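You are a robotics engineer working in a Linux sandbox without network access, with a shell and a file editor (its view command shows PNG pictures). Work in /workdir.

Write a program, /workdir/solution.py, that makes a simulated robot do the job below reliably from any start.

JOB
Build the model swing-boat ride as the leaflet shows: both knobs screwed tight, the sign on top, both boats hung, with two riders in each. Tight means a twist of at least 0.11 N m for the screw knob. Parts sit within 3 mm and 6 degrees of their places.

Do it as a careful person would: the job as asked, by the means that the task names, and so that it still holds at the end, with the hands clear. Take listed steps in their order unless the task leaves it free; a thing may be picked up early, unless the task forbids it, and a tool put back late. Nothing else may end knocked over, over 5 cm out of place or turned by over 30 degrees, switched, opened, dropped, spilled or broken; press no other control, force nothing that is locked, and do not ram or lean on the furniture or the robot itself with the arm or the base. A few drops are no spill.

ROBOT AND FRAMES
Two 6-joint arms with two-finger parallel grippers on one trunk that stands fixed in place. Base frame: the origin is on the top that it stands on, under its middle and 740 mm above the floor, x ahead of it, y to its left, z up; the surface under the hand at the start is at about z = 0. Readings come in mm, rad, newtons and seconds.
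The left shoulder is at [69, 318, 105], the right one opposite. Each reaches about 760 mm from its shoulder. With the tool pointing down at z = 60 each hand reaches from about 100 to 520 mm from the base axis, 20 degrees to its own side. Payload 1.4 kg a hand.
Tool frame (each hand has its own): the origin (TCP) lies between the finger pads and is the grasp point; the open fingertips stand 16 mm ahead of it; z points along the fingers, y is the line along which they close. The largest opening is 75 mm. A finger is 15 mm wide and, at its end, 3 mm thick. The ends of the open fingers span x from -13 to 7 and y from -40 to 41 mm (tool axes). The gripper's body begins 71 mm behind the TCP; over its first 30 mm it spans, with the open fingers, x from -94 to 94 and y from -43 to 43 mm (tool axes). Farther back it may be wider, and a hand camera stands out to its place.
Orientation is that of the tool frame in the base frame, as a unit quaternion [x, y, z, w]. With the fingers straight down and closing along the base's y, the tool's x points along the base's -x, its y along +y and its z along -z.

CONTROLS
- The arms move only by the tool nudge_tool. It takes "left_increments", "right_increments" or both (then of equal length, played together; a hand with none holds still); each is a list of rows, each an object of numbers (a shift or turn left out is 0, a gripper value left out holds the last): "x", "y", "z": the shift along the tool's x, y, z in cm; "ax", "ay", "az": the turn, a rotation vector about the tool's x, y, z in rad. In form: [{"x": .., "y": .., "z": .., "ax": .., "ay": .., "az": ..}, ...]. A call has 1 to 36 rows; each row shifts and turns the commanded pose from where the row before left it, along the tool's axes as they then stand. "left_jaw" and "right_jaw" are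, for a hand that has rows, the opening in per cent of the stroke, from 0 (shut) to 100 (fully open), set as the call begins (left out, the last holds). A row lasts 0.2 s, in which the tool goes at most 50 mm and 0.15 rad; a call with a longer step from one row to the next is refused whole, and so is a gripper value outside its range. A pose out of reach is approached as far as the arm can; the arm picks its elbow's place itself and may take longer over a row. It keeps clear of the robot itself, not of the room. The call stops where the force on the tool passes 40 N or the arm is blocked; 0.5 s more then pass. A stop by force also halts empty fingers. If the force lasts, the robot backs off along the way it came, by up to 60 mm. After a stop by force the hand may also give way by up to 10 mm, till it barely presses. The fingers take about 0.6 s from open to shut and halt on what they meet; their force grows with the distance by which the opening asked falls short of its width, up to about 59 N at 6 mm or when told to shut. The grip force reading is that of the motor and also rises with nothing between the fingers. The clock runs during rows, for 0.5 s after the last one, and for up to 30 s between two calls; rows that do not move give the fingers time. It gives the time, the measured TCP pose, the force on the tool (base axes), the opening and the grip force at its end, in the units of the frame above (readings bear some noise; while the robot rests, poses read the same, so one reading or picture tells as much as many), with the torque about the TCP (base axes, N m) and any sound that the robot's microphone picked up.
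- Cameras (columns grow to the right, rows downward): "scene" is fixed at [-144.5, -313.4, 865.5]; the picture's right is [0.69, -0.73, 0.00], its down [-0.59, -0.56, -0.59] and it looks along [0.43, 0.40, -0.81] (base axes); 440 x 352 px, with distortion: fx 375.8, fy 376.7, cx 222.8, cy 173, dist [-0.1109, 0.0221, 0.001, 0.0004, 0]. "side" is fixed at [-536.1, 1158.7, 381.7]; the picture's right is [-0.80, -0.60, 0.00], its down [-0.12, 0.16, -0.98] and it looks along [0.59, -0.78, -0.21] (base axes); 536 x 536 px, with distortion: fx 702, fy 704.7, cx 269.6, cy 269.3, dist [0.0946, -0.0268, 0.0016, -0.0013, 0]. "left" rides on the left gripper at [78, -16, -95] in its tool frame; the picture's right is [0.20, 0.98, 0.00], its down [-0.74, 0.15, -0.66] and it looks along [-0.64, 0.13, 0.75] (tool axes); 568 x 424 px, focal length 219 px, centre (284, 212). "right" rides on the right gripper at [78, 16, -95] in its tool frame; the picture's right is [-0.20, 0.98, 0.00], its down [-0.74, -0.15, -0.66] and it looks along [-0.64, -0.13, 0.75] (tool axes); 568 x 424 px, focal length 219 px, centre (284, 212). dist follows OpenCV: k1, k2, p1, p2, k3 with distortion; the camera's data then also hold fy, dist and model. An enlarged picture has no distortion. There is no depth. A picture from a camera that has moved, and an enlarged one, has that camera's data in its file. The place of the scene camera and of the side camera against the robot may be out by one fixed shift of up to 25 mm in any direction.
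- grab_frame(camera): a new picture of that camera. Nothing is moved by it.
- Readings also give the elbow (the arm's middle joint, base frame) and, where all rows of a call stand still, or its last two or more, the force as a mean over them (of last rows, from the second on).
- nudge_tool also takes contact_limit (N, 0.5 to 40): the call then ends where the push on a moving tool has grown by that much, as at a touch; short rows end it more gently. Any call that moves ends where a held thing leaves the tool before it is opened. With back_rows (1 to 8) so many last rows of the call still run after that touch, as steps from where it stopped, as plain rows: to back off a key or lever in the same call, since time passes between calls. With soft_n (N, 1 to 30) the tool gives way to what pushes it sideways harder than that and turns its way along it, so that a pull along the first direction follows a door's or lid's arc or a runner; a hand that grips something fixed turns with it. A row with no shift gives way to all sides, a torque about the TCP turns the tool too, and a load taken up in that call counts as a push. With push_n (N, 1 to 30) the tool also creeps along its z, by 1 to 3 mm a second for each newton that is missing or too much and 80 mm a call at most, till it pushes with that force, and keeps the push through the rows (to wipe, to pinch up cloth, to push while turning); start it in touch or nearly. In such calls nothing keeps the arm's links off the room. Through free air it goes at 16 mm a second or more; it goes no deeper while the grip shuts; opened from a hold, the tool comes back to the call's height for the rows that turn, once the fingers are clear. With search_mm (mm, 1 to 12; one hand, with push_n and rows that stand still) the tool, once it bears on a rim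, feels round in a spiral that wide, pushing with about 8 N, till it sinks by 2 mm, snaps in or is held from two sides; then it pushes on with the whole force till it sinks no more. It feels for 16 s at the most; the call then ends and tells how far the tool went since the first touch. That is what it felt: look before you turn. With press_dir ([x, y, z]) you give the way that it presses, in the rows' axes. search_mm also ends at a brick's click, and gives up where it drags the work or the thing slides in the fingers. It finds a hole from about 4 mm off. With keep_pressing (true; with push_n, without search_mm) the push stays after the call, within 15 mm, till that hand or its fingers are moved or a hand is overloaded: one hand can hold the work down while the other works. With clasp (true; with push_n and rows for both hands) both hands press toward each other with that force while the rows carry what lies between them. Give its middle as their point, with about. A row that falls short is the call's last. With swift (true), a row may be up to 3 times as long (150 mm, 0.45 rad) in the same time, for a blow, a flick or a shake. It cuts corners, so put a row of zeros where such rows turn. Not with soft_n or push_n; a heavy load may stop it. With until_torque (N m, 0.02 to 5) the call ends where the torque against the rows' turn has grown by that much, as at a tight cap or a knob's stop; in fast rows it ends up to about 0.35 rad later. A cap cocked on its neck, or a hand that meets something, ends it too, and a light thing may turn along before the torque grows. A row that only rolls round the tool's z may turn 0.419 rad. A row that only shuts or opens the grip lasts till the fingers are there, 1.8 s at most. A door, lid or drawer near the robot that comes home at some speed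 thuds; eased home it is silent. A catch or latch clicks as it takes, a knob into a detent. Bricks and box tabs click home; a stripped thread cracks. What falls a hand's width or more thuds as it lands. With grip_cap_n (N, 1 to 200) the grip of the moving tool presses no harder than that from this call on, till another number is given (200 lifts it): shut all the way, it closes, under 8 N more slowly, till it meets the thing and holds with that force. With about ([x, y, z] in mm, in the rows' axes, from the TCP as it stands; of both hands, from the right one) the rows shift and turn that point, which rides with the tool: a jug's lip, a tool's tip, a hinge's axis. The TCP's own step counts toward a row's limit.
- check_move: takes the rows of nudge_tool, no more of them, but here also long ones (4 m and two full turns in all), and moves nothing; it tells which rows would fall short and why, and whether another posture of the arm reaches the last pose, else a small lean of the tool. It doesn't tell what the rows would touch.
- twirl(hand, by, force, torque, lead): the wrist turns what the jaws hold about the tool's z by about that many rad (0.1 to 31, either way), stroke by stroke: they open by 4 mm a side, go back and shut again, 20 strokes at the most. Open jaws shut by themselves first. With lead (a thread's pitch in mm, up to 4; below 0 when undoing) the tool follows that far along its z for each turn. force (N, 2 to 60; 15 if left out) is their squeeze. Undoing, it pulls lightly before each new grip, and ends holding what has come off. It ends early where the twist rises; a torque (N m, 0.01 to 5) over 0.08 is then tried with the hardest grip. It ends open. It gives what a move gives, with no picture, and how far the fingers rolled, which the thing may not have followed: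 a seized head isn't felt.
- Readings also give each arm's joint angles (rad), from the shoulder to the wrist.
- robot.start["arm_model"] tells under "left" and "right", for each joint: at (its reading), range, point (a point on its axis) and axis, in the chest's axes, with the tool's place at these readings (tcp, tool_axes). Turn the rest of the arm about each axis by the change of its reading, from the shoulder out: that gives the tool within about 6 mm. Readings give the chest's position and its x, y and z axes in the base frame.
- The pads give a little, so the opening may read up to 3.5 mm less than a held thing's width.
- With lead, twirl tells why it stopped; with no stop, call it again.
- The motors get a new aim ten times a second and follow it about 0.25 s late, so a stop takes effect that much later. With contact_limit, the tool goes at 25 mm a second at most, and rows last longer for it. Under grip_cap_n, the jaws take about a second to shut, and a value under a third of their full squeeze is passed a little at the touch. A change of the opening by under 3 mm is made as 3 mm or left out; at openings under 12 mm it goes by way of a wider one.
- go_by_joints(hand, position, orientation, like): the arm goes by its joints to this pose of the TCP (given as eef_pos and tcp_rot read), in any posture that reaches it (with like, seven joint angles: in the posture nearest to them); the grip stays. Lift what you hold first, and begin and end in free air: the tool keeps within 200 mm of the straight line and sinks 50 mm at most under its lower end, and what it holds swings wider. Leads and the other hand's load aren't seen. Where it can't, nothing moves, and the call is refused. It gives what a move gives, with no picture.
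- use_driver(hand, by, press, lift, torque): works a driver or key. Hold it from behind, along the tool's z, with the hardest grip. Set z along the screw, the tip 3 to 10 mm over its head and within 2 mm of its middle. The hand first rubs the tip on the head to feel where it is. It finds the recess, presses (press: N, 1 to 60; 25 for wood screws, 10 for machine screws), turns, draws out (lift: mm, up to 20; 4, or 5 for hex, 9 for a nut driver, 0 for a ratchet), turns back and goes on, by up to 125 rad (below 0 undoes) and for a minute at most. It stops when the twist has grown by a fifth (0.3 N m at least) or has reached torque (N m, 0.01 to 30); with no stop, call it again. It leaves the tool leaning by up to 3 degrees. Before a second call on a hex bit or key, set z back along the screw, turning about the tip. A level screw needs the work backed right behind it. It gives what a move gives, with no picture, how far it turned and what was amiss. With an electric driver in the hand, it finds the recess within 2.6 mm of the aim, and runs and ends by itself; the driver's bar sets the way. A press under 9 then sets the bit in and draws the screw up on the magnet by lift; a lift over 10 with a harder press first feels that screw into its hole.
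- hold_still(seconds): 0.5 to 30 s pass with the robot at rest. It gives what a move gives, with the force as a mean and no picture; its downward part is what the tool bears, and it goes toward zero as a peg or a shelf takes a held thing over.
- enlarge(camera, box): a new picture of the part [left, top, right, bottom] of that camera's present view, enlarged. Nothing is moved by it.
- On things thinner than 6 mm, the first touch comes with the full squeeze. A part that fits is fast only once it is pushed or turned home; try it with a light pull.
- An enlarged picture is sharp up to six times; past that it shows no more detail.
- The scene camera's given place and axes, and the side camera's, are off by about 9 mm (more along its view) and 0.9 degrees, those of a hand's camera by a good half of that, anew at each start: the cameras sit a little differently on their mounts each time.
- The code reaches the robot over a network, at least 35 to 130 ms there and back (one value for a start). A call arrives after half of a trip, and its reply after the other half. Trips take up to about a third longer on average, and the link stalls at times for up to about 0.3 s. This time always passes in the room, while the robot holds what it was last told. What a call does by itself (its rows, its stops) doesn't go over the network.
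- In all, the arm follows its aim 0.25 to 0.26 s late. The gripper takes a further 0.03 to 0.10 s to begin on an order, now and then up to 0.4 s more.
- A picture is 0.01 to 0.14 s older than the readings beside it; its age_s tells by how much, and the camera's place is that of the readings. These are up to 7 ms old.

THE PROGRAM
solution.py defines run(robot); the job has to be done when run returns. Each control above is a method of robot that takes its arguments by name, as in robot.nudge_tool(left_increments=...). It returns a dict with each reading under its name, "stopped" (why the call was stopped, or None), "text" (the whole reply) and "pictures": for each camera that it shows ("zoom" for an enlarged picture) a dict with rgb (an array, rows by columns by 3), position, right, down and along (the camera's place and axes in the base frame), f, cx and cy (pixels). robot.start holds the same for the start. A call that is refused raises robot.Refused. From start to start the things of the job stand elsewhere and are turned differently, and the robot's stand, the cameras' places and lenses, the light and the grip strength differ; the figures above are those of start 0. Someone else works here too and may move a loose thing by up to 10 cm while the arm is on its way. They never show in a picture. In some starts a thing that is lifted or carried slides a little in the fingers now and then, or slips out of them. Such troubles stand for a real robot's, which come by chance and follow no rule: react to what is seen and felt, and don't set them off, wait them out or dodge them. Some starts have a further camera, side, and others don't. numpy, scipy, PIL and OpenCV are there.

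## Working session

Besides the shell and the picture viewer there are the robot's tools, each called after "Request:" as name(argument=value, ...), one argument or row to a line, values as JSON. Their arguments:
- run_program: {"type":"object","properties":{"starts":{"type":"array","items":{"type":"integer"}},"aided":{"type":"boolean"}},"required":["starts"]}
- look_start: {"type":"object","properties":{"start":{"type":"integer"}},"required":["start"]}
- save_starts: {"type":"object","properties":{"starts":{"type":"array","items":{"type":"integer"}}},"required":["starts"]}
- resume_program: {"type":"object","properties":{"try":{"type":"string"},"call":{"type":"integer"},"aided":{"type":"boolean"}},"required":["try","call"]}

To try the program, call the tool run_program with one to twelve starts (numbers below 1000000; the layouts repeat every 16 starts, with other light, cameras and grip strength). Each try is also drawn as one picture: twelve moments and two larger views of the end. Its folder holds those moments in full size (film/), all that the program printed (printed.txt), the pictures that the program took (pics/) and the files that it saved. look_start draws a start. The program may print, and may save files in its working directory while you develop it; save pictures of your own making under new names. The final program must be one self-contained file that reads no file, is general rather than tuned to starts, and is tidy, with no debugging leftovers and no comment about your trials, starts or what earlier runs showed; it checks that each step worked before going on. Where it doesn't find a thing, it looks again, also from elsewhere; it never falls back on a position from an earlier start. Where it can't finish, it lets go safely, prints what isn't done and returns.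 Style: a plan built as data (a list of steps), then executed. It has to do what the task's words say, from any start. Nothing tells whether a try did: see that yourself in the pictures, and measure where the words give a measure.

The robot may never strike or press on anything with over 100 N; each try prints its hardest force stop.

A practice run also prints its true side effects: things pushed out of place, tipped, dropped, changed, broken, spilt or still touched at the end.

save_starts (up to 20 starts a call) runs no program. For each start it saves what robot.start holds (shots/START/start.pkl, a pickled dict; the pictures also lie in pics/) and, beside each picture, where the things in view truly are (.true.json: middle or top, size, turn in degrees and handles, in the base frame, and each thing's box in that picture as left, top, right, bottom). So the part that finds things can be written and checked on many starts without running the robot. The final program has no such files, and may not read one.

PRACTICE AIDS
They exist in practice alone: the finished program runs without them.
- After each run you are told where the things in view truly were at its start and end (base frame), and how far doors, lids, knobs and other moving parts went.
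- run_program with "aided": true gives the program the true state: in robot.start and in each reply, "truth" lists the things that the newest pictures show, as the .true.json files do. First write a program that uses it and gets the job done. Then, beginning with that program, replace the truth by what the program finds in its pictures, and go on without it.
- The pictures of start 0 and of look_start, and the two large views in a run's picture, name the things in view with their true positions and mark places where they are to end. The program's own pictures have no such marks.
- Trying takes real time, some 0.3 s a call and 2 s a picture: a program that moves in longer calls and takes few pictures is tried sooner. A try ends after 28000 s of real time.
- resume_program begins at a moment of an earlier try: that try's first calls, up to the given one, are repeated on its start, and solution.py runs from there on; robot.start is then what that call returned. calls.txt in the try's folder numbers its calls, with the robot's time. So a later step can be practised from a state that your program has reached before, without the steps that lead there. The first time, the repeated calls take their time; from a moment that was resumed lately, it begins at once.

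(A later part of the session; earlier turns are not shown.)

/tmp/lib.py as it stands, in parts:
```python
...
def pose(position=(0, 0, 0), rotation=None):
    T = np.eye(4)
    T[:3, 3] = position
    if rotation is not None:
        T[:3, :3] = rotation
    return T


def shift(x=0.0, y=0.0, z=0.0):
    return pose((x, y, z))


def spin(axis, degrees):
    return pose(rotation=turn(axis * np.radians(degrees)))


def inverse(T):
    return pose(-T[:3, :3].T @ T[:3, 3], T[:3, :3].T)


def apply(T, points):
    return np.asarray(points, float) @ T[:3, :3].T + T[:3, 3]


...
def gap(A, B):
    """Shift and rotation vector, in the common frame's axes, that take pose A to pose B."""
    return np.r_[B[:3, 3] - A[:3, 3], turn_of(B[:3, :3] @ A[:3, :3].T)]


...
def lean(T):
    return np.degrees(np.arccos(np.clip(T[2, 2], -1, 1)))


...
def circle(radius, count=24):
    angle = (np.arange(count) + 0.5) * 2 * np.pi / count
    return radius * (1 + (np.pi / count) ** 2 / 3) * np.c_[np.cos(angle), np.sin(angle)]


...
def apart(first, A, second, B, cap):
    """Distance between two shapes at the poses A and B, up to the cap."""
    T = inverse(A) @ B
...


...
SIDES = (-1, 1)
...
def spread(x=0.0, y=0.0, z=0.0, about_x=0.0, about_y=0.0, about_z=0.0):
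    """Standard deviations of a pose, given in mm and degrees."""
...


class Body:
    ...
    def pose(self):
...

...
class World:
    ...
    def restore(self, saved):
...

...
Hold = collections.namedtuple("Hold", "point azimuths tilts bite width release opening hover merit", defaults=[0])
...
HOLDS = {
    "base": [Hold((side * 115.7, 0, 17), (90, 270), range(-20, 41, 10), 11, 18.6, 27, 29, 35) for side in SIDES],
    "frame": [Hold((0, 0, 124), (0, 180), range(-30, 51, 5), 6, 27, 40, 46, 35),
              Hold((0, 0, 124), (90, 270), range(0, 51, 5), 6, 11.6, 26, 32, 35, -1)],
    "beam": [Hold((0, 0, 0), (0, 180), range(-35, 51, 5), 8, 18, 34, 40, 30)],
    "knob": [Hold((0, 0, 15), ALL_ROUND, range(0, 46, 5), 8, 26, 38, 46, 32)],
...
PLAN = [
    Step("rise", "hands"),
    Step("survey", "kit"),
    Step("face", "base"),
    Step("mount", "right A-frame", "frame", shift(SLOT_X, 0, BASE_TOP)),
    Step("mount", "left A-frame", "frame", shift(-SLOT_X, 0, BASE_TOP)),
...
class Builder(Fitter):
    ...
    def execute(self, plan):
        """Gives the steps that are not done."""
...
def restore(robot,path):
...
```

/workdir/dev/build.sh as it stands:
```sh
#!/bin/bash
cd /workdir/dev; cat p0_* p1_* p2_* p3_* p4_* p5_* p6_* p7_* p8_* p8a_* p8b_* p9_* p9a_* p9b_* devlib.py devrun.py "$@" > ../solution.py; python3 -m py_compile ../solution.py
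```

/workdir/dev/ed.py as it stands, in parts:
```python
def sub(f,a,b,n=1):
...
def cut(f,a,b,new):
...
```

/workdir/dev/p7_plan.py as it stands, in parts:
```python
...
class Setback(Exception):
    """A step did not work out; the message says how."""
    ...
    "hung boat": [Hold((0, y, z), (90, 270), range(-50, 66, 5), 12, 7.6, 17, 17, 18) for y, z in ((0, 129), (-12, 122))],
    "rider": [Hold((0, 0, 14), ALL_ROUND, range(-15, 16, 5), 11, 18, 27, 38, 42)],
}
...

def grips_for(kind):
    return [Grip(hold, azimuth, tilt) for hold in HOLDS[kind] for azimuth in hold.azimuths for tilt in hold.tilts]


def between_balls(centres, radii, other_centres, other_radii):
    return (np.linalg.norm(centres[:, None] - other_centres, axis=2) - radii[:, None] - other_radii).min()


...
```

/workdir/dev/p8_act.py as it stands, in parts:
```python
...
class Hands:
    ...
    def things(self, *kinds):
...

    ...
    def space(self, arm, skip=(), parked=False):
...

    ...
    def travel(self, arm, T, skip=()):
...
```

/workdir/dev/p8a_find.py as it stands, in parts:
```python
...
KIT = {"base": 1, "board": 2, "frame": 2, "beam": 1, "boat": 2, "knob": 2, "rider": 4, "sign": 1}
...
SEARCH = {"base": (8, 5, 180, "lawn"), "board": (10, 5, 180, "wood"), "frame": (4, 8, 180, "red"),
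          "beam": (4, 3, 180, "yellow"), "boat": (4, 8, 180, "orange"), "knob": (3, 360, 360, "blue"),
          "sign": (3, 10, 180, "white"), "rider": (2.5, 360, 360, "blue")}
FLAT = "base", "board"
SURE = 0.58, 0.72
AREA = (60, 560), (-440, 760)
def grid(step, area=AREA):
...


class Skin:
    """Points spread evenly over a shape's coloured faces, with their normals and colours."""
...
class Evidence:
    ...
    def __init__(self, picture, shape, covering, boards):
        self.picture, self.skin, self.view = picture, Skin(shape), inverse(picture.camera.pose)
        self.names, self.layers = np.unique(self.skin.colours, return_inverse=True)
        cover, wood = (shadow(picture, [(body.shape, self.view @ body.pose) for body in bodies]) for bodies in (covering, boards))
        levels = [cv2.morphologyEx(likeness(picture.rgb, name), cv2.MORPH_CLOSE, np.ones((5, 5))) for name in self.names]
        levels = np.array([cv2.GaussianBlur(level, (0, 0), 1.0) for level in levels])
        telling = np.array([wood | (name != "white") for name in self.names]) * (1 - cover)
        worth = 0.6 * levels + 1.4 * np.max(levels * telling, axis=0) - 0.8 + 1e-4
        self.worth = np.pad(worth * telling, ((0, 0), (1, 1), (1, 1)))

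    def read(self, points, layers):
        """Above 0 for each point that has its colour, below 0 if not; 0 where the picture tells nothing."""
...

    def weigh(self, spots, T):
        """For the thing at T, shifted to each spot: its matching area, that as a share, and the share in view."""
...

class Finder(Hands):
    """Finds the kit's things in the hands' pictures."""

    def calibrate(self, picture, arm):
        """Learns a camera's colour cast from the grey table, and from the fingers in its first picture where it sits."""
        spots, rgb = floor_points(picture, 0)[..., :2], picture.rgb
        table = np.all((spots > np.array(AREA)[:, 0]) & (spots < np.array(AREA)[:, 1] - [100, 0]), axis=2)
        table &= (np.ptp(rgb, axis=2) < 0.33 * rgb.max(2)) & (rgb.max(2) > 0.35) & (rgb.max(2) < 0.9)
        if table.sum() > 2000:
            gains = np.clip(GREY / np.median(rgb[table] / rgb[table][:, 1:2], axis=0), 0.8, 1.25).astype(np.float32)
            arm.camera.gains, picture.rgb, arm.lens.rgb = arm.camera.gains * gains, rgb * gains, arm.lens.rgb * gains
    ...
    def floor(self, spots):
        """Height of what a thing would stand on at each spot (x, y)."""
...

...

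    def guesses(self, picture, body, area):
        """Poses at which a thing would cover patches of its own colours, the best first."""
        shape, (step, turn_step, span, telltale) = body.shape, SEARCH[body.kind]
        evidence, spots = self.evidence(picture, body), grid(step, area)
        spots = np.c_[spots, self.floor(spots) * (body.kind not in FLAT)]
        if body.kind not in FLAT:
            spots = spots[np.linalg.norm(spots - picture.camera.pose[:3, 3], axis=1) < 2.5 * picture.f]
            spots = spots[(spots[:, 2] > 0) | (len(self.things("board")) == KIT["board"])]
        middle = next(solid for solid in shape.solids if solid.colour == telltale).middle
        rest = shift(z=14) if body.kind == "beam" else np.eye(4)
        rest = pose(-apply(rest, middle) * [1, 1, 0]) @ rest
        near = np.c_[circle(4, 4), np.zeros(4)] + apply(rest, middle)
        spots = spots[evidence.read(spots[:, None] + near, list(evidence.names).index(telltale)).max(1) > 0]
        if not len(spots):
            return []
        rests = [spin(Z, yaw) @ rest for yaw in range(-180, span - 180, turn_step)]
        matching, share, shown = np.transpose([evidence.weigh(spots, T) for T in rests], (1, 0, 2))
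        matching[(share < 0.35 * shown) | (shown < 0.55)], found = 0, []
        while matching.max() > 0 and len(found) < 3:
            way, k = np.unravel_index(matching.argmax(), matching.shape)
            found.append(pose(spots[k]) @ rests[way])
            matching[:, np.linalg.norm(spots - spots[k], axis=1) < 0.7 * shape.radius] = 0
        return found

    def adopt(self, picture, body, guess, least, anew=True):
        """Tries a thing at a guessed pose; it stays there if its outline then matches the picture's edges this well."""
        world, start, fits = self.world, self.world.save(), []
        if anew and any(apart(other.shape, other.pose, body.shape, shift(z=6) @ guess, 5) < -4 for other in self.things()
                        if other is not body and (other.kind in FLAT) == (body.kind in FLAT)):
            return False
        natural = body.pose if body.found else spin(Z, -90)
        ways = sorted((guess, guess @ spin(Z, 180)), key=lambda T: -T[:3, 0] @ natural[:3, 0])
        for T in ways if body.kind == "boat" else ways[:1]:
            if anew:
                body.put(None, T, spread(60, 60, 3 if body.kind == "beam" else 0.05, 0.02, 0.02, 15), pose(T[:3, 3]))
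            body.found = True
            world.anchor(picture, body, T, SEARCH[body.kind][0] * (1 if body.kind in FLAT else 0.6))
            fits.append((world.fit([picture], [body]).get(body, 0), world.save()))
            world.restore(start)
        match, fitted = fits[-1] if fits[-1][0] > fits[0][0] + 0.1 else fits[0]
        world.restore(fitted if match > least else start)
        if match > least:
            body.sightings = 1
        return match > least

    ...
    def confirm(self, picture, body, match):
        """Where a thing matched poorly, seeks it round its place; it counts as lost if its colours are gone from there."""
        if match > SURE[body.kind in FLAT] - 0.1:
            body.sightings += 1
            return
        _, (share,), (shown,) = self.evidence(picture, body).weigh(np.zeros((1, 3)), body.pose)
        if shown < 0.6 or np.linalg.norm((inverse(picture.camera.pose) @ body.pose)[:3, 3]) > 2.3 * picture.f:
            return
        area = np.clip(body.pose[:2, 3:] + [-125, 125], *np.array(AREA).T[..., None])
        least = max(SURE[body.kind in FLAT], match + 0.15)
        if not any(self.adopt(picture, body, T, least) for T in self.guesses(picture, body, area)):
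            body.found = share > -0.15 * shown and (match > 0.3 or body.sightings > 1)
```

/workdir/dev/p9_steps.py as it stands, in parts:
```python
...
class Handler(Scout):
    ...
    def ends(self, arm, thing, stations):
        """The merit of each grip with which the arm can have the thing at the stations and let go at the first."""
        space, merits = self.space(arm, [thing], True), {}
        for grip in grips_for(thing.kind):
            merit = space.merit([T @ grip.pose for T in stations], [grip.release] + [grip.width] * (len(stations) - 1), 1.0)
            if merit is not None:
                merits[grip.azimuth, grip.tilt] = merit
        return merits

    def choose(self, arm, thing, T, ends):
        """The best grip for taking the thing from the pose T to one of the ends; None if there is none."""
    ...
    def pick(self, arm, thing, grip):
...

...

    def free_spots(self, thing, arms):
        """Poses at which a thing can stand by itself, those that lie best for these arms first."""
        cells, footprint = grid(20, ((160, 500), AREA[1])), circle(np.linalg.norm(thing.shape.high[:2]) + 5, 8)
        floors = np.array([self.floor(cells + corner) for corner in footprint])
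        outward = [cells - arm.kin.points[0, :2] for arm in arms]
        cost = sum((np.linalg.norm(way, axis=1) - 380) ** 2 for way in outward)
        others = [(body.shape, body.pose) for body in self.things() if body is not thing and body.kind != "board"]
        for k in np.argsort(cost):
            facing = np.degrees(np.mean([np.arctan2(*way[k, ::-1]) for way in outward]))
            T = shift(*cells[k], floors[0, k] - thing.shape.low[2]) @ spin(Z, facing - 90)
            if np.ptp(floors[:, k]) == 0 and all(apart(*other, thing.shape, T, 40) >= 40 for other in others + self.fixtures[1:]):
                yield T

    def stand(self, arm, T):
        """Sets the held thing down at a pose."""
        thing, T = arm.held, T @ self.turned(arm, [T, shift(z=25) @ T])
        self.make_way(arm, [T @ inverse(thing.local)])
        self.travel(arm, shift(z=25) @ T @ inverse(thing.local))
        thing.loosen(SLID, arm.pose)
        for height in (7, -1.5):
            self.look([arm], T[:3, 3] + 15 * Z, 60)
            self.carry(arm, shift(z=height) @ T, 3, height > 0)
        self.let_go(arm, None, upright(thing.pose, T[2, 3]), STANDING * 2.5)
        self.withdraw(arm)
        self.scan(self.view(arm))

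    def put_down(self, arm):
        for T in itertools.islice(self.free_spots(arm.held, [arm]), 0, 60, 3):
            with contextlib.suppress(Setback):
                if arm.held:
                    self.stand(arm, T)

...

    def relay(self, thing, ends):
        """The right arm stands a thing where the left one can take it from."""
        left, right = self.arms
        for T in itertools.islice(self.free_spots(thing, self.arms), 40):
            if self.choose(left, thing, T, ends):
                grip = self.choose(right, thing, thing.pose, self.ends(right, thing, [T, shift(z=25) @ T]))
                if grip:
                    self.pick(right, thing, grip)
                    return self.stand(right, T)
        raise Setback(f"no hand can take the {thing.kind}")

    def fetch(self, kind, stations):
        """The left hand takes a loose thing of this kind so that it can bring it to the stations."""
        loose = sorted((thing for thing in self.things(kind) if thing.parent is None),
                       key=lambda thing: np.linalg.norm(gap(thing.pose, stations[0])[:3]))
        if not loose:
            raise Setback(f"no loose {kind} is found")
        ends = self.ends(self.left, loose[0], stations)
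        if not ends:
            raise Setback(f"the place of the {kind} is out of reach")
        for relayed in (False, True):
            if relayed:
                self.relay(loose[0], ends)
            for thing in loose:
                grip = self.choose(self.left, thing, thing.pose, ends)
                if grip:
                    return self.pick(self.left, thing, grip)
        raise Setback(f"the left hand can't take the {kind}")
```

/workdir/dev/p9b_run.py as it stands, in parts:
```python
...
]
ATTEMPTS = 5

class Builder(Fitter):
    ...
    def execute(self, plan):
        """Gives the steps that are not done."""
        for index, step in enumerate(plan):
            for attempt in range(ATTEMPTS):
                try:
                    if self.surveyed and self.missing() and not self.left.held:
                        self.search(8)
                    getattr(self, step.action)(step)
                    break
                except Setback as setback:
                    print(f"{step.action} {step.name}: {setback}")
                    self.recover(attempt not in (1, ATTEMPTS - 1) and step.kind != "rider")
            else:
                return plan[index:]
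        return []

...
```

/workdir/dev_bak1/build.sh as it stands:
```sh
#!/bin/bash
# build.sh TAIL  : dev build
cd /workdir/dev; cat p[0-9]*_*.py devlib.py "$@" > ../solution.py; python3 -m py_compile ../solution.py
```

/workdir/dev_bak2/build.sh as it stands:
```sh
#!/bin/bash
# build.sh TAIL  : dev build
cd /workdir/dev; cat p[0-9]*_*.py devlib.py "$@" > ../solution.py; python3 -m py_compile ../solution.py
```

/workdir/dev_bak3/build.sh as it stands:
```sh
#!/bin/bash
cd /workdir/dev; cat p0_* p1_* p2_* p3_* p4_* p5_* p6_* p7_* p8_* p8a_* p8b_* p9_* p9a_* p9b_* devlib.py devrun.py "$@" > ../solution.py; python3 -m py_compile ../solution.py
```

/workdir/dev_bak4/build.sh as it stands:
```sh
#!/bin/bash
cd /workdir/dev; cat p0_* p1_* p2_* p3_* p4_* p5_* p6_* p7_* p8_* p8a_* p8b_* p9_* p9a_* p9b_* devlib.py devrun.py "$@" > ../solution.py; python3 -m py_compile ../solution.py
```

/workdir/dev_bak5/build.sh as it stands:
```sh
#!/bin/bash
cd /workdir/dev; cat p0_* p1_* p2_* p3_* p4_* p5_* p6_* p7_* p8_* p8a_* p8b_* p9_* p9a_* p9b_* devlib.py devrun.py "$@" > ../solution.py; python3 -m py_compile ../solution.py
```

View /tmp/m.png

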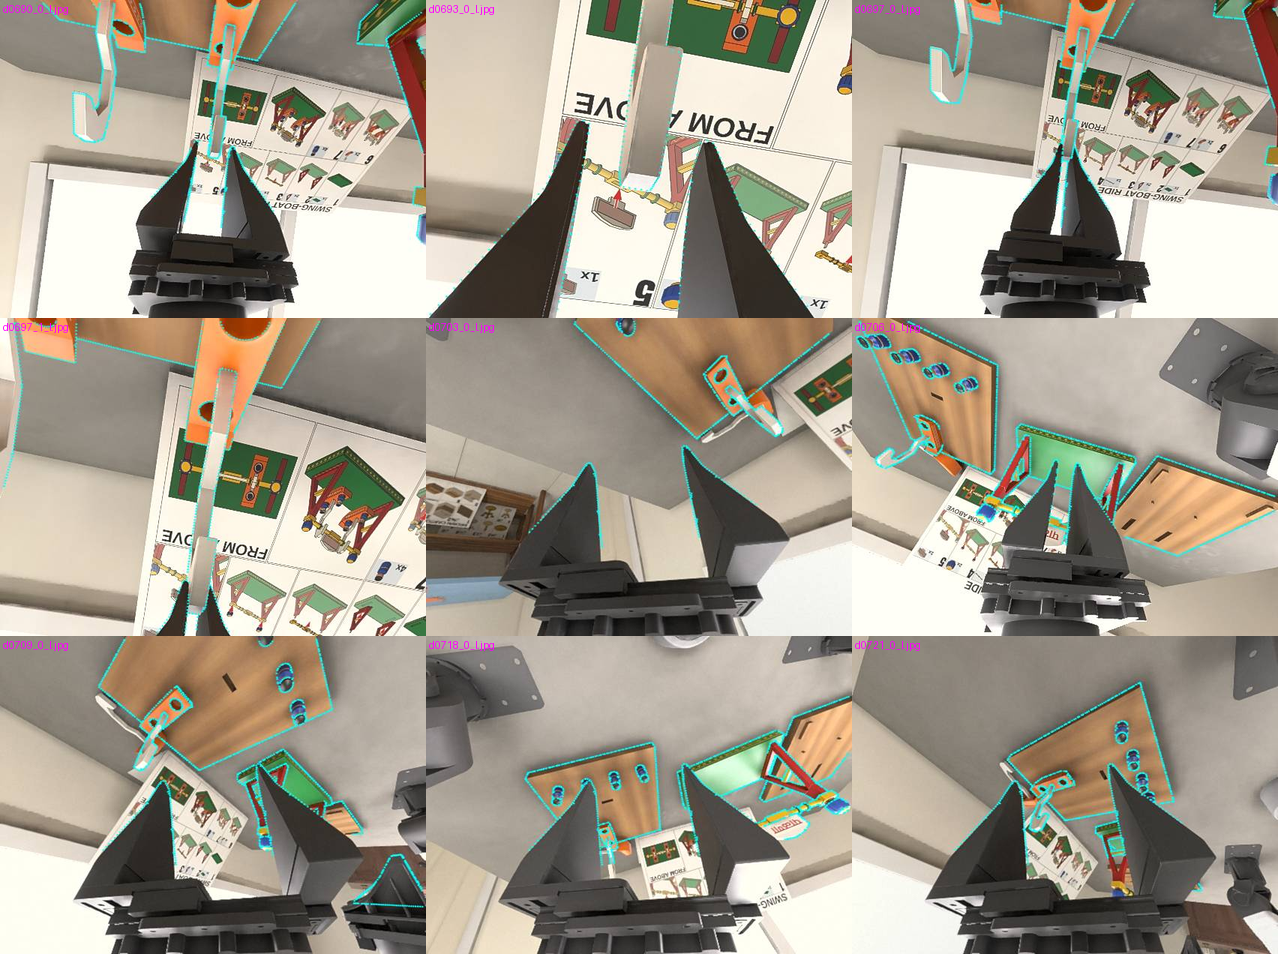

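```bash
cd /workdir/dev && cp -r /workdir/dev /workdir/dev_bak6 && cat x24.py | head -30; ls ../runs/053_start220/ck*; cat p3_kin.py p2_vision.py; cat dry.py; cat ld.py; cat ed.py
```

```text
def run(robot):
    S=Spy(robot);H=Scout(S);L,R=H.arms;H.rise(None)
    ql,qr=pickle.load(open('/workdir/runs/049_start4/q.pkl','rb'));out=[]
    def probe(arm,n=24,far=120):
        rng=np.random.default_rng(0);T=arm.kin.forward(arm.q)[0];o=H.other(arm)
        for k in range(n):
            d=unit(rng.normal(size=3)*[1,1,.6]);poses=[pose(d*far*(i+1)/24)@T for i in range(24)];A=T;rows=[]
            for B in poses:
                s=inverse(A)@B;rows.append(dict(zip(ROW_KEYS,np.r_[s[:3,3]/10,turn_of(s)].tolist())));A=B
            t=robot.check_move(**{arm.name+'_increments':rows})['text'];t=t[:t.find('truth')]
            out.append((arm.name,o.q.copy(),poses,t));note(arm.name,d.round(1),t[:200].replace('\n','|'))
    def go(arm,q):
        try: H.follow(arm,[q],15)
        except Setback as e: note('setback',e)
        note('at',np.degrees(arm.q-q).round(1))
    go(R,qr);go(L,L.kin.solve(shift(z=130)@L.kin.forward(ql)[0]@spin(Y,-20)));go(L,ql);robot.grab_frame(camera='scene')
    probe(L);probe(R)
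    go(L,L.kin.solve(L.posted(0,230,250,30)));go(R,R.kin.solve(R.posted(-50,230,250,30)))
    import json
    C=camera_pose(json.load(open('/workdir/runs/051_start110/pics/939_left.json')));T=C@inverse(L.camera.local);note(T)
    go(L,L.kin.solve(L.posted(-45,300,200,30)));go(L,L.kin.solve(shift(30,60,60)@T));go(L,L.kin.solve(T));robot.grab_frame(camera='scene')
    probe(L);probe(R)
    pickle.dump(out,open('probe.pkl','wb'))
../runs/053_start220/ck_106_4.pkl
../runs/053_start220/ck_151_5.pkl
../runs/053_start220/ck_193_6.pkl
../runs/053_start220/ck_236_7.pkl
../runs/053_start220/ck_2_1.pkl
../runs/053_start220/ck_399_8.pkl
../runs/053_start220/ck_440_9.pkl
../runs/053_start220/ck_44_2.pkl
../runs/053_start220/ck_630_10.pkl
../runs/053_start220/ck_64_3.pkl
../runs/053_start220/ck_679_11.pkl
../runs/053_start220/ck_796_12.pkl


# ---------------------------------------------------------------- the arms' kinematics

JOINTS = [0, 1, 3, 4, 5, 6]
DOWN = np.diag([-1.0, 1.0, -1.0, 1.0])


def tool_pose(position, azimuth, tilt):
    """Fingers closing level, leaning from straight down toward the azimuth by the tilt (degrees)."""
    return pose(position) @ spin(Z, azimuth) @ spin(Y, -tilt) @ DOWN


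def wrap(angle):
    return (angle + np.pi) % (2 * np.pi) - np.pi


class Kinematics:
    """One arm as its motors read it: a turning base, three parallel hinges and a two-joint wrist."""

    def __init__(self, model, chest):
        self.at = np.array(model["at"])[JOINTS]
        self.low, self.high = np.array(model["range"])[JOINTS].T
        self.points = np.array(model["point"])[JOINTS] + chest
        self.axes = unit(np.array(model["axis"])[JOINTS])
        self.tool = pose(np.add(model["tcp"], chest), Rotation.from_matrix(np.transpose(model["tool_axes"])).as_matrix())
        self.crosses = np.cross(self.axes[:, None], -np.eye(3))
        along = np.linalg.lstsq(np.c_[self.axes[4], -self.axes[5]], self.points[5] - self.points[4], rcond=None)[0]
        wrist = self.points[4] + along[0] * self.axes[4]
        self.wrist = apply(inverse(self.tool), wrist)
        self.roll_axis, self.bend_axis = self.axes[5] @ self.tool[:3, :3], self.axes[4] @ self.tool[:3, :3]
        out = np.cross(self.axes[1], Z)
        self.azimuth = np.arctan2(out[1], out[0])
        flat = lambda v: v @ out + 1j * v[..., 2]
        chain = flat(np.vstack([self.points[1:4], wrist]) - self.points[0])
        self.shoulder, self.links = chain[0], np.diff(chain)
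        self.bend_way = np.sign(np.cross(self.axes[4], self.axes[5]) @ self.axes[1])
        self.roll_way = flat(self.axes[5])
        self.bend = np.arcsin(self.axes[5] @ self.axes[1])
        self.bend_flat = flat(self.axes[4])

    def forward(self, q):
        """The tool's pose, and each joint's axis and point."""
        angle = (q - self.at)[:, None, None]
        turns = np.eye(3) + np.sin(angle) * self.crosses + (1 - np.cos(angle)) * self.crosses @ self.crosses
        R, t, axes, points = np.eye(3), np.zeros(3), np.zeros((6, 3)), np.zeros((6, 3))
        for j in range(6):
            axes[j], points[j] = R @ self.axes[j], R @ self.points[j] + t
            R = R @ turns[j]
            t = points[j] - R @ self.points[j]
        return pose(t, R) @ self.tool, axes, points

    def jacobian(self, q, point=None, on_tool=(0, 0, 0)):
        """Shift of a point riding on the tool, and the tool's turn, for each joint's turn."""
        T, axes, points = self.forward(q)
        return np.vstack([np.cross(axes, (apply(T, on_tool) if point is None else point) - points).T, axes.T])

    def solve(self, T):
        """Joint angles for a tool pose, elbow up; None where the arm is too short."""
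        wrist = apply(T, self.wrist) - self.points[0]
        azimuth = np.arctan2(wrist[1], wrist[0])
        out = np.array([np.cos(azimuth), np.sin(azimuth), 0])
        side, roll_axis = np.cross(Z, out), T[:3, :3] @ self.roll_axis
        pitch = (roll_axis @ out + 1j * roll_axis[2]) / self.roll_way
        pitch /= abs(pitch) + 1e-12
        span = wrist @ out + 1j * wrist[2] - pitch * self.links[2] - self.shoulder
        upper, fore = abs(self.links[:2])
        cosine = (abs(span) ** 2 + upper ** 2 - fore ** 2) / (2 * abs(span) * upper)
        if abs(cosine) > 1:
            return None
        elbow = upper * span / abs(span) * np.exp(1j * np.arccos(cosine))
        hinges = np.diff(np.r_[0, -np.angle([elbow / self.links[0], (span - elbow) / self.links[1], pitch])])
        bend_axis = (pitch * self.bend_flat).real * out + (pitch * self.bend_flat).imag * Z
        carried = T[:3, :3] @ self.bend_axis
        change = np.r_[(azimuth - self.azimuth) * self.axes[0, 2], hinges,
                       (np.arcsin(np.clip(roll_axis @ side, -1, 1)) - self.bend) * self.bend_way,
                       np.arctan2(np.cross(bend_axis, carried) @ roll_axis, bend_axis @ carried)]
        middle = (self.low + self.high) / 2
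        return middle + wrap(self.at + change - middle)

    def room(self, q):
        """How far (rad) the joints are from their ends."""
        return -1.0 if q is None else float(np.minimum(q - self.low, self.high - q).min())


# ---------------------------------------------------------------- seeing

# Colour: hue range (degrees), saturation range and brightness range.
COLOURS = {
    "green": ((95, 175), (0.2, 2), (0.08, 2)),
    "lawn": ((46, 175), (0.19, 2), (0.08, 2)),
    "red": ((-20, 11), (0.36, 2), (0.15, 2)),
    "yellow": ((38, 68), (0.33, 2), (0.35, 2)),
    "orange": ((10, 31), (0.61, 2), (0.33, 2)),
    "blue": ((-155, -75), (0.3, 2), (0.12, 2)),
    "wood": ((16, 40), (0.29, 0.66), (0.15, 2)),
    "white": ((-999, 999), (-1, 0.26), (0.47, 2)),
    "dark": ((-999, 999), (-1, 2), (-1, 0.36)),
    "finger": ((-999, 999), (-1, 0.3), (-1, 0.55)),
}
SOFTNESS = (5.0, 0.12, 0.15)
GREY = np.array([1.05, 1.0, 0.945])


def likeness(rgb, colour):
    """How well (0 to 1) pixels, as floats from 0 to 1, match a named colour."""
    hsv = cv2.cvtColor(rgb, cv2.COLOR_RGB2HSV)
    hsv[..., 0] = (hsv[..., 0] + 180) % 360 - 180
    if colour in ("orange", "wood"):
        hsv[..., 1] *= 1 + 0.035 * np.clip(27 - hsv[..., 0], 0, 9)
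    match = 1.0
    for k, (low, high) in enumerate(COLOURS[colour]):
        match = match * np.clip(0.5 + np.minimum(hsv[..., k] - low, high - hsv[..., k]) / SOFTNESS[k], 0, 1)
    return match


def camera_pose(data):
    return pose(data["position"], Rotation.from_matrix(np.c_[data["right"], data["down"], data["along"]]).as_matrix())


class Picture:
    """An undistorted picture; points are given in the camera's frame (right, down, along)."""

    def __init__(self, data, camera):
        self.rgb, self.camera = (data["rgb"] * camera.gains / 255).astype(np.float32), camera
        self.f, self.centre = data["f"], np.array([data["cx"], data["cy"]]) - 0.5
        self.size = np.array(self.rgb.shape[1::-1])

    def project(self, points):
        return points[..., :2] / np.maximum(points[..., 2:], 1e-3) * self.f + self.centre

    def rays(self, pixels):
        return unit(np.c_[(pixels - self.centre) / self.f, np.ones(len(pixels))])

    def holds(self, pixels, margin=0):
        return np.all((pixels >= margin) & (pixels <= self.size - 1 - margin), axis=-1)

    def sample(self, pixels):
        pixels = pixels.astype(np.float32)
        return cv2.remap(self.rgb, pixels[..., 0], pixels[..., 1], cv2.INTER_LINEAR, borderMode=cv2.BORDER_REPLICATE)


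def cast(rays, scene):
    """Distance to, and colour of, what each ray from the camera meets first; scene lists (shape, pose)."""
    nearest, colour = np.full(len(rays), np.inf), np.full(len(rays), "", dtype="U8")
    for shape, T in scene:
        middle = apply(T, shape.middle)
        near = np.flatnonzero(middle @ middle - np.maximum(rays @ middle, 0) ** 2 < shape.radius ** 2)
        if len(near):
            origin, local = inverse(T)[:3, 3], rays[near] @ T[:3, :3]
            for solid in shape.solids:
                distance = solid.hit(origin, local)
                first = distance < nearest[near]
                nearest[near[first]], colour[near[first]] = distance[first], solid.colour
    return nearest, colour


def outline(picture, shape, T, scene, most=220):
    """Edge points of a shape that should show in the picture: indices, and outward normals in it."""
    view = shape.points - inverse(T)[:3, 3]
    facing = np.sum(view * shape.first, 1), np.sum(view * shape.second, 1)
    index = np.flatnonzero(np.where(shape.rim, facing[0] < -0.15 * np.linalg.norm(view, axis=1),
                                    facing[0] * facing[1] < 0))
    points = apply(T, shape.points[index])
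    pixels = picture.project(points)
    keep = (points[:, 2] > 15) & picture.holds(pixels, 4)
    keep &= np.array([solid.colour in COLOURS for solid in shape.solids])[shape.owner[index]]
    index, points, pixels = index[keep], points[keep], pixels[keep]
    if not len(index):
        return index, pixels
    ahead = picture.project(points + 0.1 * shape.tangents[index] @ T[:3, :3].T) - pixels
    normals = unit(ahead[:, ::-1] * [1, -1])
    outward = np.where(shape.rim[index, None], shape.second[index], shape.first[index] + shape.second[index])
    middles = apply(T, np.array([solid.middle for solid in shape.solids])[shape.owner[index]])
    inner = np.where(shape.rim[index, None], points - 0.1 * outward @ T[:3, :3].T, points + 0.01 * (middles - points))
    normals *= np.where(np.sum((picture.project(inner) - pixels) * normals, 1) > 0, -1, 1)[:, None]
    cell = np.c_[pixels // 2.5, np.round(normals)].astype(int)
    pick = np.sort(np.unique(cell, axis=0, return_index=True)[1])
    pick = pick[np.linspace(0, len(pick) - 1, min(len(pick), 2 * most)).astype(int)]
    index, points, pixels, normals = index[pick], points[pick], pixels[pick], normals[pick]

    distance = np.linalg.norm(points, axis=1)
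    own = np.array([solid.colour for solid in shape.solids])[shape.owner[index]]
    depth, colour = cast(picture.rays(np.vstack([pixels - 1.5 * normals, pixels + 2.5 * normals])), scene)
    (inside, outside), (near, far) = colour.reshape(2, -1), depth.reshape(2, -1)
    slack = np.where(shape.rim[index], 3 + 20 * distance / picture.f, 0)
    keep = (inside == own) & (cast(unit(points), scene)[0] > distance - 1.5)
    keep &= np.where(shape.rim[index], (outside == own) & (np.minimum(near, far) > distance - slack),
                     (outside != own) & (far > distance - 6))
    pick = np.flatnonzero(keep)
    pick = pick[np.linspace(0, len(pick) - 1, min(len(pick), most)).astype(int)]
    return index[pick], normals[pick]


def find_edges(picture, pixels, normals, colours, rims, reach):
    """Searches along each normal for the thing's edge: offsets (px) and how clear each edge is (0 to 1)."""
    band = 3
    offsets = np.arange(-reach - band - 1, reach + band + 2)
    line = pixels[:, None] + offsets[None, :, None] * normals[:, None]
    across = (normals[:, ::-1] * [1, -1])[:, None]
    rgb = sum(picture.sample(line + side * across) for side in (-1, 0, 1)) / np.float32(3)
    level = np.zeros(rgb.shape[:2])
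    for colour in set(colours):
        level[colours == colour] = likeness(rgb[colours == colour], colour)
    total, light = np.cumsum(level, 1), np.cumsum(rgb[..., 1] + 0.02, 1)
    at = np.arange(band + 1, len(offsets) - band - 1)
    within, beyond = (total[:, at - 1] - total[:, at - band - 1]) / band, (total[:, at + band] - total[:, at]) / band
    brightening = (light[:, at + band] - light[:, at]) / (light[:, at - 1] - light[:, at - band - 1])
    step = np.where(rims[:, None], np.clip(3 - 3 * brightening, 0, 1) * within, within - beyond)
    step = np.where((colours == "finger")[:, None], np.clip(3 - 3 / brightening, 0, 1) * within, step)
    step = np.where((colours == "white")[:, None], np.maximum(step, np.clip(5 - 5 * brightening, 0, 1) * within), step)
    slope = np.zeros(rgb.shape[:2])
    slope[:, 1:-1] = np.linalg.norm(rgb[:, 2:] - rgb[:, :-2], axis=2)
    clear = np.maximum(step, 0) * np.clip(slope[:, at] / 0.15, 0, 1)
    clear *= picture.holds(line[:, at], 2)
    score = clear * (1 + slope[:, at]) * np.exp(-0.5 * (offsets[at] / (reach + 1)) ** 2)
    rows, best = np.arange(len(pixels)), score.argmax(1)
    around = at[best, None] + np.arange(-1, 2)
    peak = np.take_along_axis(around, slope[rows[:, None], around].argmax(1)[:, None], 1)[:, 0]
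    before, top, after = (slope[rows, peak + k] for k in (-1, 0, 1))
    fine = np.clip(0.5 * (after - before) / np.maximum(2 * top - before - after, 1e-3), -0.7, 0.7)
    return offsets[peak] + fine, clear[rows, best]
# offline dry run: perfect perception, no physics
exec(open('/workdir/dev/ld.py').read())
import json,time
def layout(n):
    tr={}
    for f in glob.glob(f'/workdir/shots/{n}/pics/*.true.json'):
        for t in json.load(open(f))['things']: tr[t['name']]=t
    return true_things(list(tr.values()))
OFF=float(os.environ.get('OFF',0))
class R:
    def __init__(s,n): s.start=pickle.load(open(f'/workdir/shots/{n}/start.pkl','rb'))
class Dry(Builder):
    def __init__(s,n,jit=None):
        super().__init__(R(n));s.log=[];s.calls=0
        L=layout(n)
        for k,T in L:
            b=next(b for b in s.missing() if b.kind==k);b.found=True;b.sightings=2;b.put(None,T,spread())
        for a in s.arms: a.q=a.command=a.aim=a.joints_for(a.posted(*PARKED[a.name]))
        far=max(apply(b.pose,b.shape.corners)[:,0].max() for b in s.things('board'))
        s.fixtures.append((Shape([box((0,100),(-250,600),(0,300),'')],spacing=100),shift(far+10)@spin(Y,25)))
    def follow(s,arm,postures,pace=30,free=True):
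        s.calls+=1
        for q in postures:
            if arm.kin.room(q)<0.01: s.log.append(f'!limit{np.argmin(np.minimum(q-arm.kin.low,arm.kin.high-q))+1}')
        arm.q=arm.command=arm.aim=postures[-1]
    def send(s,*a,**k): s.calls+=1
    def jaw(s,arm,o,cap=0):
        s.calls+=1;arm.width=o if o else s.want
        for f,sd in zip(arm.fingers,SIDES): f.local=shift(y=sd*arm.width/2)
    def grasp(s,arm,thing,grip):
        s.want=grip.width-1;s.log.append(f'{arm.name[0].upper()}{thing.kind[:3]}/t{grip.tilt}'+('w' if grip.width==11.6 else '')+(str(thing.pose[:2,3].round()) if thing.kind in('boat',) else ''));super().grasp(arm,thing,grip)
    def park(s,arm): s.log.append('park'+arm.name[0]);super().park(arm)
    def view(s,arm): s.calls+=1
    def scan(s,*a): return {}
    def look(s,*a,**k): s.calls+=2;return {b:1 for b in s.things()}
    def stir(s,*a): pass
    def centre(s,st):
        b=s.fitted[st.name];b.local=b.local@shift(OFF);super().centre(st)
    def trace(s,*a): pass
    def post(s,poses,point,r):
        q=s.right.q;super().post(poses,point,r)
        with s.left.supposing(s.left.joints_near(poses[0])):
            e=np.vstack([apply(b.pose,b.shape.points) for b in s.things()]);e=e[np.linalg.norm(e-point,axis=1)<r][::5]
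            s.log.append(('*' if s.right.q is not q else '')+'o%.1f'%(s.sight(s.right,e).mean()))
    def screw_old(s,arm,place):
        hold=inverse(arm.held.local);sp=s.space(arm,[arm.held])
        free=lambda a:all(sp.merit([place()@shift(z=z)@spin(Z,a)@hold],[38],.8) is not None for z in(0,7))
        s.log.append('sw%d'%sum(5*len(list(itertools.takewhile(free,range(5*sd,130*sd,5*sd)))) for sd in(1,-1)))
        s.carry(arm,place());s.let_go(arm,s.base,place(),spread())
    def fit_knob(s,arm,place,b): s.carry(arm,place()@shift(z=6.5));s.let_go(arm,s.base,place()@shift(z=6.5),spread())
    def tighten(s,st):
        k=s.fitted[st.name];w=Screwing(s,s.left,k,lambda:s.base.pose@st.place);s.log.append(f"sw{w.first-w.last}t{w.grip.tilt}")
        P=[w.at(a,u) for a in range(w.last,w.first+1,10) for u in(0,32)];s.make_way(s.left,P);s.travel(s.left,w.at(w.angle,32));s.post(P,w.place()[:3,3],60);s.glide(s.left,w.at(w.angle));w.sweep(w.last,True);k.put(s.base,w.place(),spread());s.glide(s.left,w.at(w.angle,32));K=pose(w.place()[:3,3]);s.base.put(None,K@spin(Z,-5.5)@inverse(K)@s.base.pose,spread())
def rphi(B):
    o=B.base.pose[:2,3]-B.left.kin.points[0,:2];return round(np.linalg.norm(o)),round(heading(B.base.pose)+90-np.degrees(np.arctan2(o[1],o[0])))
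if __name__=='__main__':
  for n in map(int,sys.argv[1:]):
    t0=time.time();B=Dry(n);P=B.base.pose;a=rphi(B)
    for st in PLAN[2:]:
        try: getattr(B,st.action)(st)
        except Setback as e:
          if os.environ.get('TB'): import traceback;traceback.print_exc();print([a.q.round(2) for a in B.arms],B.left.pose[:3,3],between_balls(*B.left.balls(B.left.q),*B.right.balls(B.right.q)))
          B.log.append(f'FAIL {st.name}: {e}');break
        B.log.append('|')
    g=gap(P,B.base.pose);print(n,a,rphi(B),'moved',round(np.linalg.norm(g[:3])),round(np.degrees(g[5])),' '.join(B.log),B.calls,round(time.time()-t0),flush=True)
import sys,types,pickle,glob,os
_src=''.join(open(f).read() for f in sorted(glob.glob('/workdir/dev/p[0-9]*_*.py'),key=lambda f:os.path.basename(f).split('_')[0]))+open('/workdir/dev/devlib.py').read()
open('/tmp/lib.py','w').write(_src)
m=types.ModuleType('<run_path>');sys.modules['<run_path>']=m;exec(compile(_src,'/tmp/lib.py','exec'),m.__dict__)
globals().update({k:v for k,v in m.__dict__.items() if not k.startswith('__')})
def ck(p): return pickle.load(open(glob.glob('/workdir/runs/'+p)[0],'rb'))[0]
def sub(f,a,b,n=1):
    s=open(f).read();assert s.count(a)>=1,(f,a);open(f,'w').write(s.replace(a,b) if n==0 else s.replace(a,b,n))
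def cut(f,a,b,new):
    s=open(f).read();i=s.index(a);j=s.index(b,i+1) if b else len(s);open(f,'w').write(s[:i]+new+s[j:])
```

```bash
cd /workdir/dev && cat > x26.py <<'E'
def run(robot):
    B=restore(robot,'/workdir/runs/053_start220/ck_679_11.pkl')
    HOLDS['boat']=[Hold((0, 0, 127), (90, 270), range(45, 66, 5), 3, 7.6, 15.5, 28, 30)]
    print(B.execute(PLAN[11:12]))
E
./build.sh x26.py
```

```text
(no output)
```

Request:
resume_program(
  try="053_start220",
  call=679,
  aided=true,
)

```text
start 220: the program ran to its end; ended at 1570 s after 172 calls; force stops 0; side effects: none; picture: runs/055_start220/film.png
truly, at the start (base frame, mm): ride base middle [329.0, 139.0, 11.0], turned -96.0 degrees; a-frame middle [392.0, 474.0, 91.0], turned -81.0 degrees; a-frame middle [406.0, 376.0, 91.0], turned -81.0 degrees; cross beam middle [213.0, 417.0, 34.0], turned -81.0 degrees; swing boat middle [397.0, -86.0, 88.0], turned -89.0 degrees; swing boat middle [399.0, -186.0, 88.0], turned -89.0 degrees; rider doll middle [227.0, -75.0, 39.0], turned -89.0 degrees; rider doll middle [228.0, -130.0, 39.0], turned -89.0 degrees; rider doll middle [229.0, -185.0, 39.0], turned -89.0 degrees; rider doll middle [231.0, -240.0, 39.0], turned -89.0 degrees; ride sign middle [294.0, -158.0, 33.0], turned -89.0 degrees; screw knob middle [278.0, 457.0, 34.0], turned -81.0 degrees; screw knob middle [293.0, 359.0, 34.0], turned -81.0 degrees; boat board middle [329.0, -158.0, 10.0], turned -89.0 degrees; frame board middle [322.0, 434.0, 14.0], turned -81.0 degrees; swing-boat ride leaflet middle [598.0, 91.0, 133.0], turned -92.0 degrees
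truly, at the end (base frame, mm): ride base middle [314.0, 154.0, 11.0], turned -78.0 degrees; a-frame middle [293.0, 251.0, 93.0], turned 102.0 degrees; a-frame middle [334.0, 57.0, 93.0], turned -78.0 degrees; cross beam middle [314.0, 154.0, 163.0], turned 102.0 degrees; swing boat middle [454.0, -174.0, 31.0], turned 87.0 degrees; swing boat middle [324.0, 104.0, 124.0], turned -78.0 degrees; rider doll middle [227.0, -75.0, 39.0], turned -89.0 degrees; rider doll middle [228.0, -130.0, 39.0], turned -89.0 degrees; rider doll middle [229.0, -185.0, 39.0], turned -89.0 degrees; rider doll middle [231.0, -240.0, 39.0], turned -89.0 degrees; ride sign middle [314.0, 153.0, 181.0], turned -78.0 degrees; screw knob middle [293.0, 251.0, 183.0], turned 160.0 degrees; screw knob middle [334.0, 57.0, 183.0], turned 67.0 degrees; boat board middle [329.0, -158.0, 10.0], turned -89.0 degrees; swing-boat ride leaflet middle [599.0, 91.0, 133.0], turned -91.0 degrees; frame board middle [322.0, 434.0, 14.0], turned -81.0 degrees
   # 699 STOPPED stopped in row 5 (left hand): the held thing left the tool; the commanded pose is now the measured one
mount right boat: the left arm stopped: stopped in row 5 (left hand): the held thing left the tool; the commanded pose is now the measured one
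   recover at 699
mount right boat: the boat can't be brought to its place as it is held
   recover at 770
[]
```

```bash
cd /workdir/dev && cat > /tmp/e.py <<'E'
import sys;sys.path.insert(0,'/workdir/dev')
from ed import *
sub('p7_plan.py','''    "rider": [Hold(''','''    "fallen boat": [Hold((0, 0, 108), (0, 180), [s * tilt for s in SIDES for tilt in range(50, 96, 5)], 8, 36, 50, 52, 40)],
    "rider": [Hold(''')
sub('p7_plan.py','''def grips_for(kind):
''','''def fallen(thing):
    return thing.kind == "boat" and lean(thing.pose) > 35


def grips_for(kind):
''')
sub('p9_steps.py','for grip in grips_for(thing.kind):','for grip in grips_for("fallen " * fallen(thing) + thing.kind):',0)
cut('p8a_find.py','    def guesses(self','    def adopt(self','''    def guesses(self, picture, body, area):
        """Poses at which a thing would cover patches of its own colours; a boat that was seen before may also lie."""
        shape, (step, turn_step, span, telltale) = body.shape, SEARCH[body.kind]
        evidence, spots = self.evidence(picture, body), grid(step, area)
        spots = np.c_[spots, self.floor(spots) * (body.kind not in FLAT)]
        if body.kind not in FLAT:
            spots = spots[np.linalg.norm(spots - picture.camera.pose[:3, 3], axis=1) < 2.5 * picture.f]
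            spots = spots[(spots[:, 2] > 0) | (len(self.things("board")) == KIT["board"])]
        middle = next(solid for solid in shape.solids if solid.colour == telltale).middle
        rests = [(shift(z=14) if body.kind == "beam" else np.eye(4), span)]
        if body.kind == "boat" and self.surveyed:
            rests.append((shift(z=shape.high[0]) @ spin(Y, 90), 360))
        for rest, span in rests:
            rest = pose(-apply(rest, middle) * [1, 1, 0]) @ rest
            near = np.c_[circle(4, 4), np.zeros(4)] + apply(rest, middle)
            likely = spots[evidence.read(spots[:, None] + near, list(evidence.names).index(telltale)).max(1) > 0]
            if len(likely):
                yield from evidence.best(likely, [spin(Z, yaw) @ rest for yaw in range(-180, span - 180, turn_step)])

''')
sub('p8a_find.py','''

class Finder(Hands):''','''
    def best(self, spots, poses):
        """Up to three places, well apart, at which one of the poses matches; the best first."""
        matching, share, shown = np.transpose([self.weigh(spots, T) for T in poses], (1, 0, 2))
        matching[(share < 0.35 * shown) | (shown < 0.55)] = 0
        for _ in range(3):
            way, k = np.unravel_index(matching.argmax(), matching.shape)
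            if matching[way, k] > 0:
                yield pose(spots[k]) @ poses[way]
            matching[:, np.linalg.norm(spots - spots[k], axis=1) < 0.7 * self.radius] = 0


class Finder(Hands):''')
sub('p8a_find.py','''        self.picture, self.skin, self.view = picture, Skin(shape), inverse(picture.camera.pose)
''','''        self.picture, self.skin, self.radius, self.view = picture, Skin(shape), shape.radius, inverse(picture.camera.pose)
''')
sub('p8a_find.py','''        natural = body.pose if body.found else spin(Z, -90)
''','''        natural = body.pose if body.found or self.surveyed else spin(Z, -90)
        height, tilt = (6, 7) if lean(guess) > 35 else (3 if body.kind == "beam" else 0.05, 0.02)
''')
sub('p8a_find.py','''spread(60, 60, 3 if body.kind == "beam" else 0.05, 0.02, 0.02, 15)''','''spread(60, 60, height, tilt, tilt, 15)''')
sub('p8a_find.py','''        if match > SURE[body.kind in FLAT] - 0.1:
''','''        if fallen(body) and self.adopt(picture, body, body.pose, max(SURE[0], match + 0.1)):
            return
        if match > SURE[body.kind in FLAT] - 0.1:
''')
cut('p9_steps.py','    def free_spots(self','    def stand(self','''    def free_spots(self, thing, arms, stride=1, turns=(0,)):
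        """Poses at which a thing can stand by itself, those that lie best for these arms first."""
        cells, footprint = grid(20, ((160, 500), AREA[1])), circle(np.linalg.norm(thing.shape.high[:2]) + 5, 8)
        floors = np.array([self.floor(cells + corner) for corner in footprint])
        outward = [cells - arm.kin.points[0, :2] for arm in arms]
        cost = sum((np.linalg.norm(way, axis=1) - 380) ** 2 for way in outward)
        others = [(body.shape, body.pose) for body in self.things() if body is not thing and body.kind != "board"]
        for k, turned in itertools.product(np.argsort(cost)[::stride], turns):
            facing = np.degrees(np.mean([np.arctan2(*way[k, ::-1]) for way in outward]))
            T = shift(*cells[k], floors[0, k] - thing.shape.low[2]) @ spin(Z, facing - 90 + turned)
            if np.ptp(floors[:, k]) == 0 and all(apart(*other, thing.shape, T, 40) >= 40 for other in others + self.fixtures[1:]):
                yield T

''')
sub('p9_steps.py','itertools.islice(self.free_spots(arm.held, [arm]), 0, 60, 3)','itertools.islice(self.free_spots(arm.held, [arm], 3, (0, 90, -90)), 60)')
cut('p9_steps.py','    def relay(self','        ends = self.ends(self.left, loose[0]','''    def transfer(self, arm, thing, spots):
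        """The arm stands a thing at the first of these poses that it can; tells whether there was one."""
        for T in spots if self.ends(arm, thing, [thing.pose]) else ():
            grip = self.choose(arm, thing, thing.pose, self.ends(arm, thing, [T, shift(z=25) @ T]))
            if grip:
                self.pick(arm, thing, grip)
                self.stand(arm, T)
                return True
        return False

    def set_up(self, thing):
        """Stands a fallen thing on its foot again, if either hand can get at it."""
        spots = list(itertools.islice(self.free_spots(thing, self.arms, 3, range(0, 360, 45)), 120))
        return any(self.transfer(arm, thing, spots) for arm in self.arms)

    def relay(self, thing, ends):
        """The right arm stands a thing where the left one can take it from."""
        spots = itertools.islice(self.free_spots(thing, self.arms), 40)
        if not self.transfer(self.right, thing, (T for T in spots if self.choose(self.left, thing, T, ends))):
            raise Setback(f"no hand can take the {thing.kind}")

    def fetch(self, kind, stations):
        """The left hand takes a loose thing of this kind so that it can bring it to the stations."""
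        loose = [thing for thing in self.things(kind) if thing.parent is None and (not fallen(thing) or self.set_up(thing))]
        loose.sort(key=lambda thing: np.linalg.norm(gap(thing.pose, stations[0])[:3]))
        if not loose:
            raise Setback(f"no {kind} is found that a hand can get at")
''')
sub('p9b_run.py','ATTEMPTS = 5','ATTEMPTS = 8')
sub('p9b_run.py','attempt not in (1, ATTEMPTS - 1)','attempt % 3 != 1')
E
python3 /tmp/e.py; grep -n "skip" p8_act.py; cat > x26.py <<'E'
def run(robot):
    B=restore(robot,'/workdir/runs/053_start220/ck_679_11.pkl')
    print(B.execute(PLAN[11:13]))
E
./build.sh x26.py
```

```text
31:    def space(self, arm, skip=(), parked=False):
32:        return Space(arm, self.other(arm), self.fixtures, skip, parked)
98:    def travel(self, arm, T, skip=()):
103:        route = self.space(arm, skip).route(goal, arm.width)
```

Request:
resume_program(
  try="053_start220",
  call=679,
  aided=true,
)

```text
start 220: the program crashed; ended at 1308 s after 0 calls; force stops 0; side effects: none; picture: runs/056_start220/film.png
truly, at the start (base frame, mm): ride base middle [329.0, 139.0, 11.0], turned -96.0 degrees; a-frame middle [392.0, 474.0, 91.0], turned -81.0 degrees; a-frame middle [406.0, 376.0, 91.0], turned -81.0 degrees; cross beam middle [213.0, 417.0, 34.0], turned -81.0 degrees; swing boat middle [397.0, -86.0, 88.0], turned -89.0 degrees; swing boat middle [399.0, -186.0, 88.0], turned -89.0 degrees; rider doll middle [227.0, -75.0, 39.0], turned -89.0 degrees; rider doll middle [228.0, -130.0, 39.0], turned -89.0 degrees; rider doll middle [229.0, -185.0, 39.0], turned -89.0 degrees; rider doll middle [231.0, -240.0, 39.0], turned -89.0 degrees; ride sign middle [294.0, -158.0, 33.0], turned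 -89.0 degrees; screw knob middle [278.0, 457.0, 34.0], turned -81.0 degrees; screw knob middle [293.0, 359.0, 34.0], turned -81.0 degrees; boat board middle [329.0, -158.0, 10.0], turned -89.0 degrees; frame board middle [322.0, 434.0, 14.0], turned -81.0 degrees; swing-boat ride leaflet middle [598.0, 91.0, 133.0], turned -92.0 degrees
truly, at the end (base frame, mm): ride base middle [314.0, 154.0, 11.0], turned -78.0 degrees; a-frame middle [293.0, 251.0, 93.0], turned 102.0 degrees; a-frame middle [334.0, 57.0, 93.0], turned -78.0 degrees; cross beam middle [314.0, 154.0, 163.0], turned 102.0 degrees; swing boat middle [397.0, -86.0, 88.0], turned -89.0 degrees; swing boat middle [399.0, -186.0, 88.0], turned -89.0 degrees; rider doll middle [227.0, -75.0, 39.0], turned -89.0 degrees; rider doll middle [228.0, -130.0, 39.0], turned -89.0 degrees; rider doll middle [229.0, -185.0, 39.0], turned -89.0 degrees; rider doll middle [231.0, -240.0, 39.0], turned -89.0 degrees; ride sign middle [314.0, 153.0, 181.0], turned -78.0 degrees; screw knob middle [293.0, 251.0, 183.0], turned 160.0 degrees; screw knob middle [334.0, 57.0, 183.0], turned 67.0 degrees; boat board middle [329.0, -158.0, 10.0], turned -89.0 degrees; swing-boat ride leaflet middle [598.0, 91.0, 133.0], turned -92.0 degrees; frame board middle [322.0, 434.0, 14.0], turned -81.0 degrees
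Traceback (most recent call last):
  File "solution.py", line 2189, in run
    print(B.execute(PLAN[11:13]))
          ~~~~~~~~~^^^^^^^^^^^^^
  File "solution.py", line 2177, in execute
    note('STEP',st.name,s.robot.n,round(time.time()-T0));left=super().execute([st])
                                                              ~~~~~~~~~~~~~~~^^^^^^
  File "solution.py", line 2053, in execute
    getattr(self, step.action)(step)
    ~~~~~~~~~~~~~~~~~~~~~~~~~~^^^^^^
  File "solution.py", line 1969, in mount
    self.fetch(step.kind, stations())
    ~~~~~~~~~~^^^^^^^^^^^^^^^^^^^^^^^
  File "solution.py", line 1615, in fetch
    ends = self.ends(self.left, loose[0], stations)
  File "solution.py", line 1428, in ends
    for grip in grips_for("fallen " * fallen(thing) + thing.kind):
                          ~~~~~~~~~~^~~~~~~~~~~~~~~
TypeError: can't multiply sequence by non-int of type 'numpy.bool'
```

```bash
cd /workdir/dev && cat > /tmp/e.py <<'E'
import sys;sys.path.insert(0,'/workdir/dev')
from ed import *
sub('p9_steps.py','grips_for("fallen " * fallen(thing) + thing.kind)','grips_on(thing)',0)
sub('p7_plan.py','''def between_balls(''','''def grips_on(thing):
    return grips_for("fallen boat" if fallen(thing) else thing.kind)


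def between_balls(''')
sub('p8_act.py','def travel(self, arm, T, skip=()):','def travel(self, arm, T):')
sub('p8_act.py','self.space(arm, skip).route','self.space(arm).route')
E
python3 /tmp/e.py; ./build.sh x26.py
```

```text
(no output)
```

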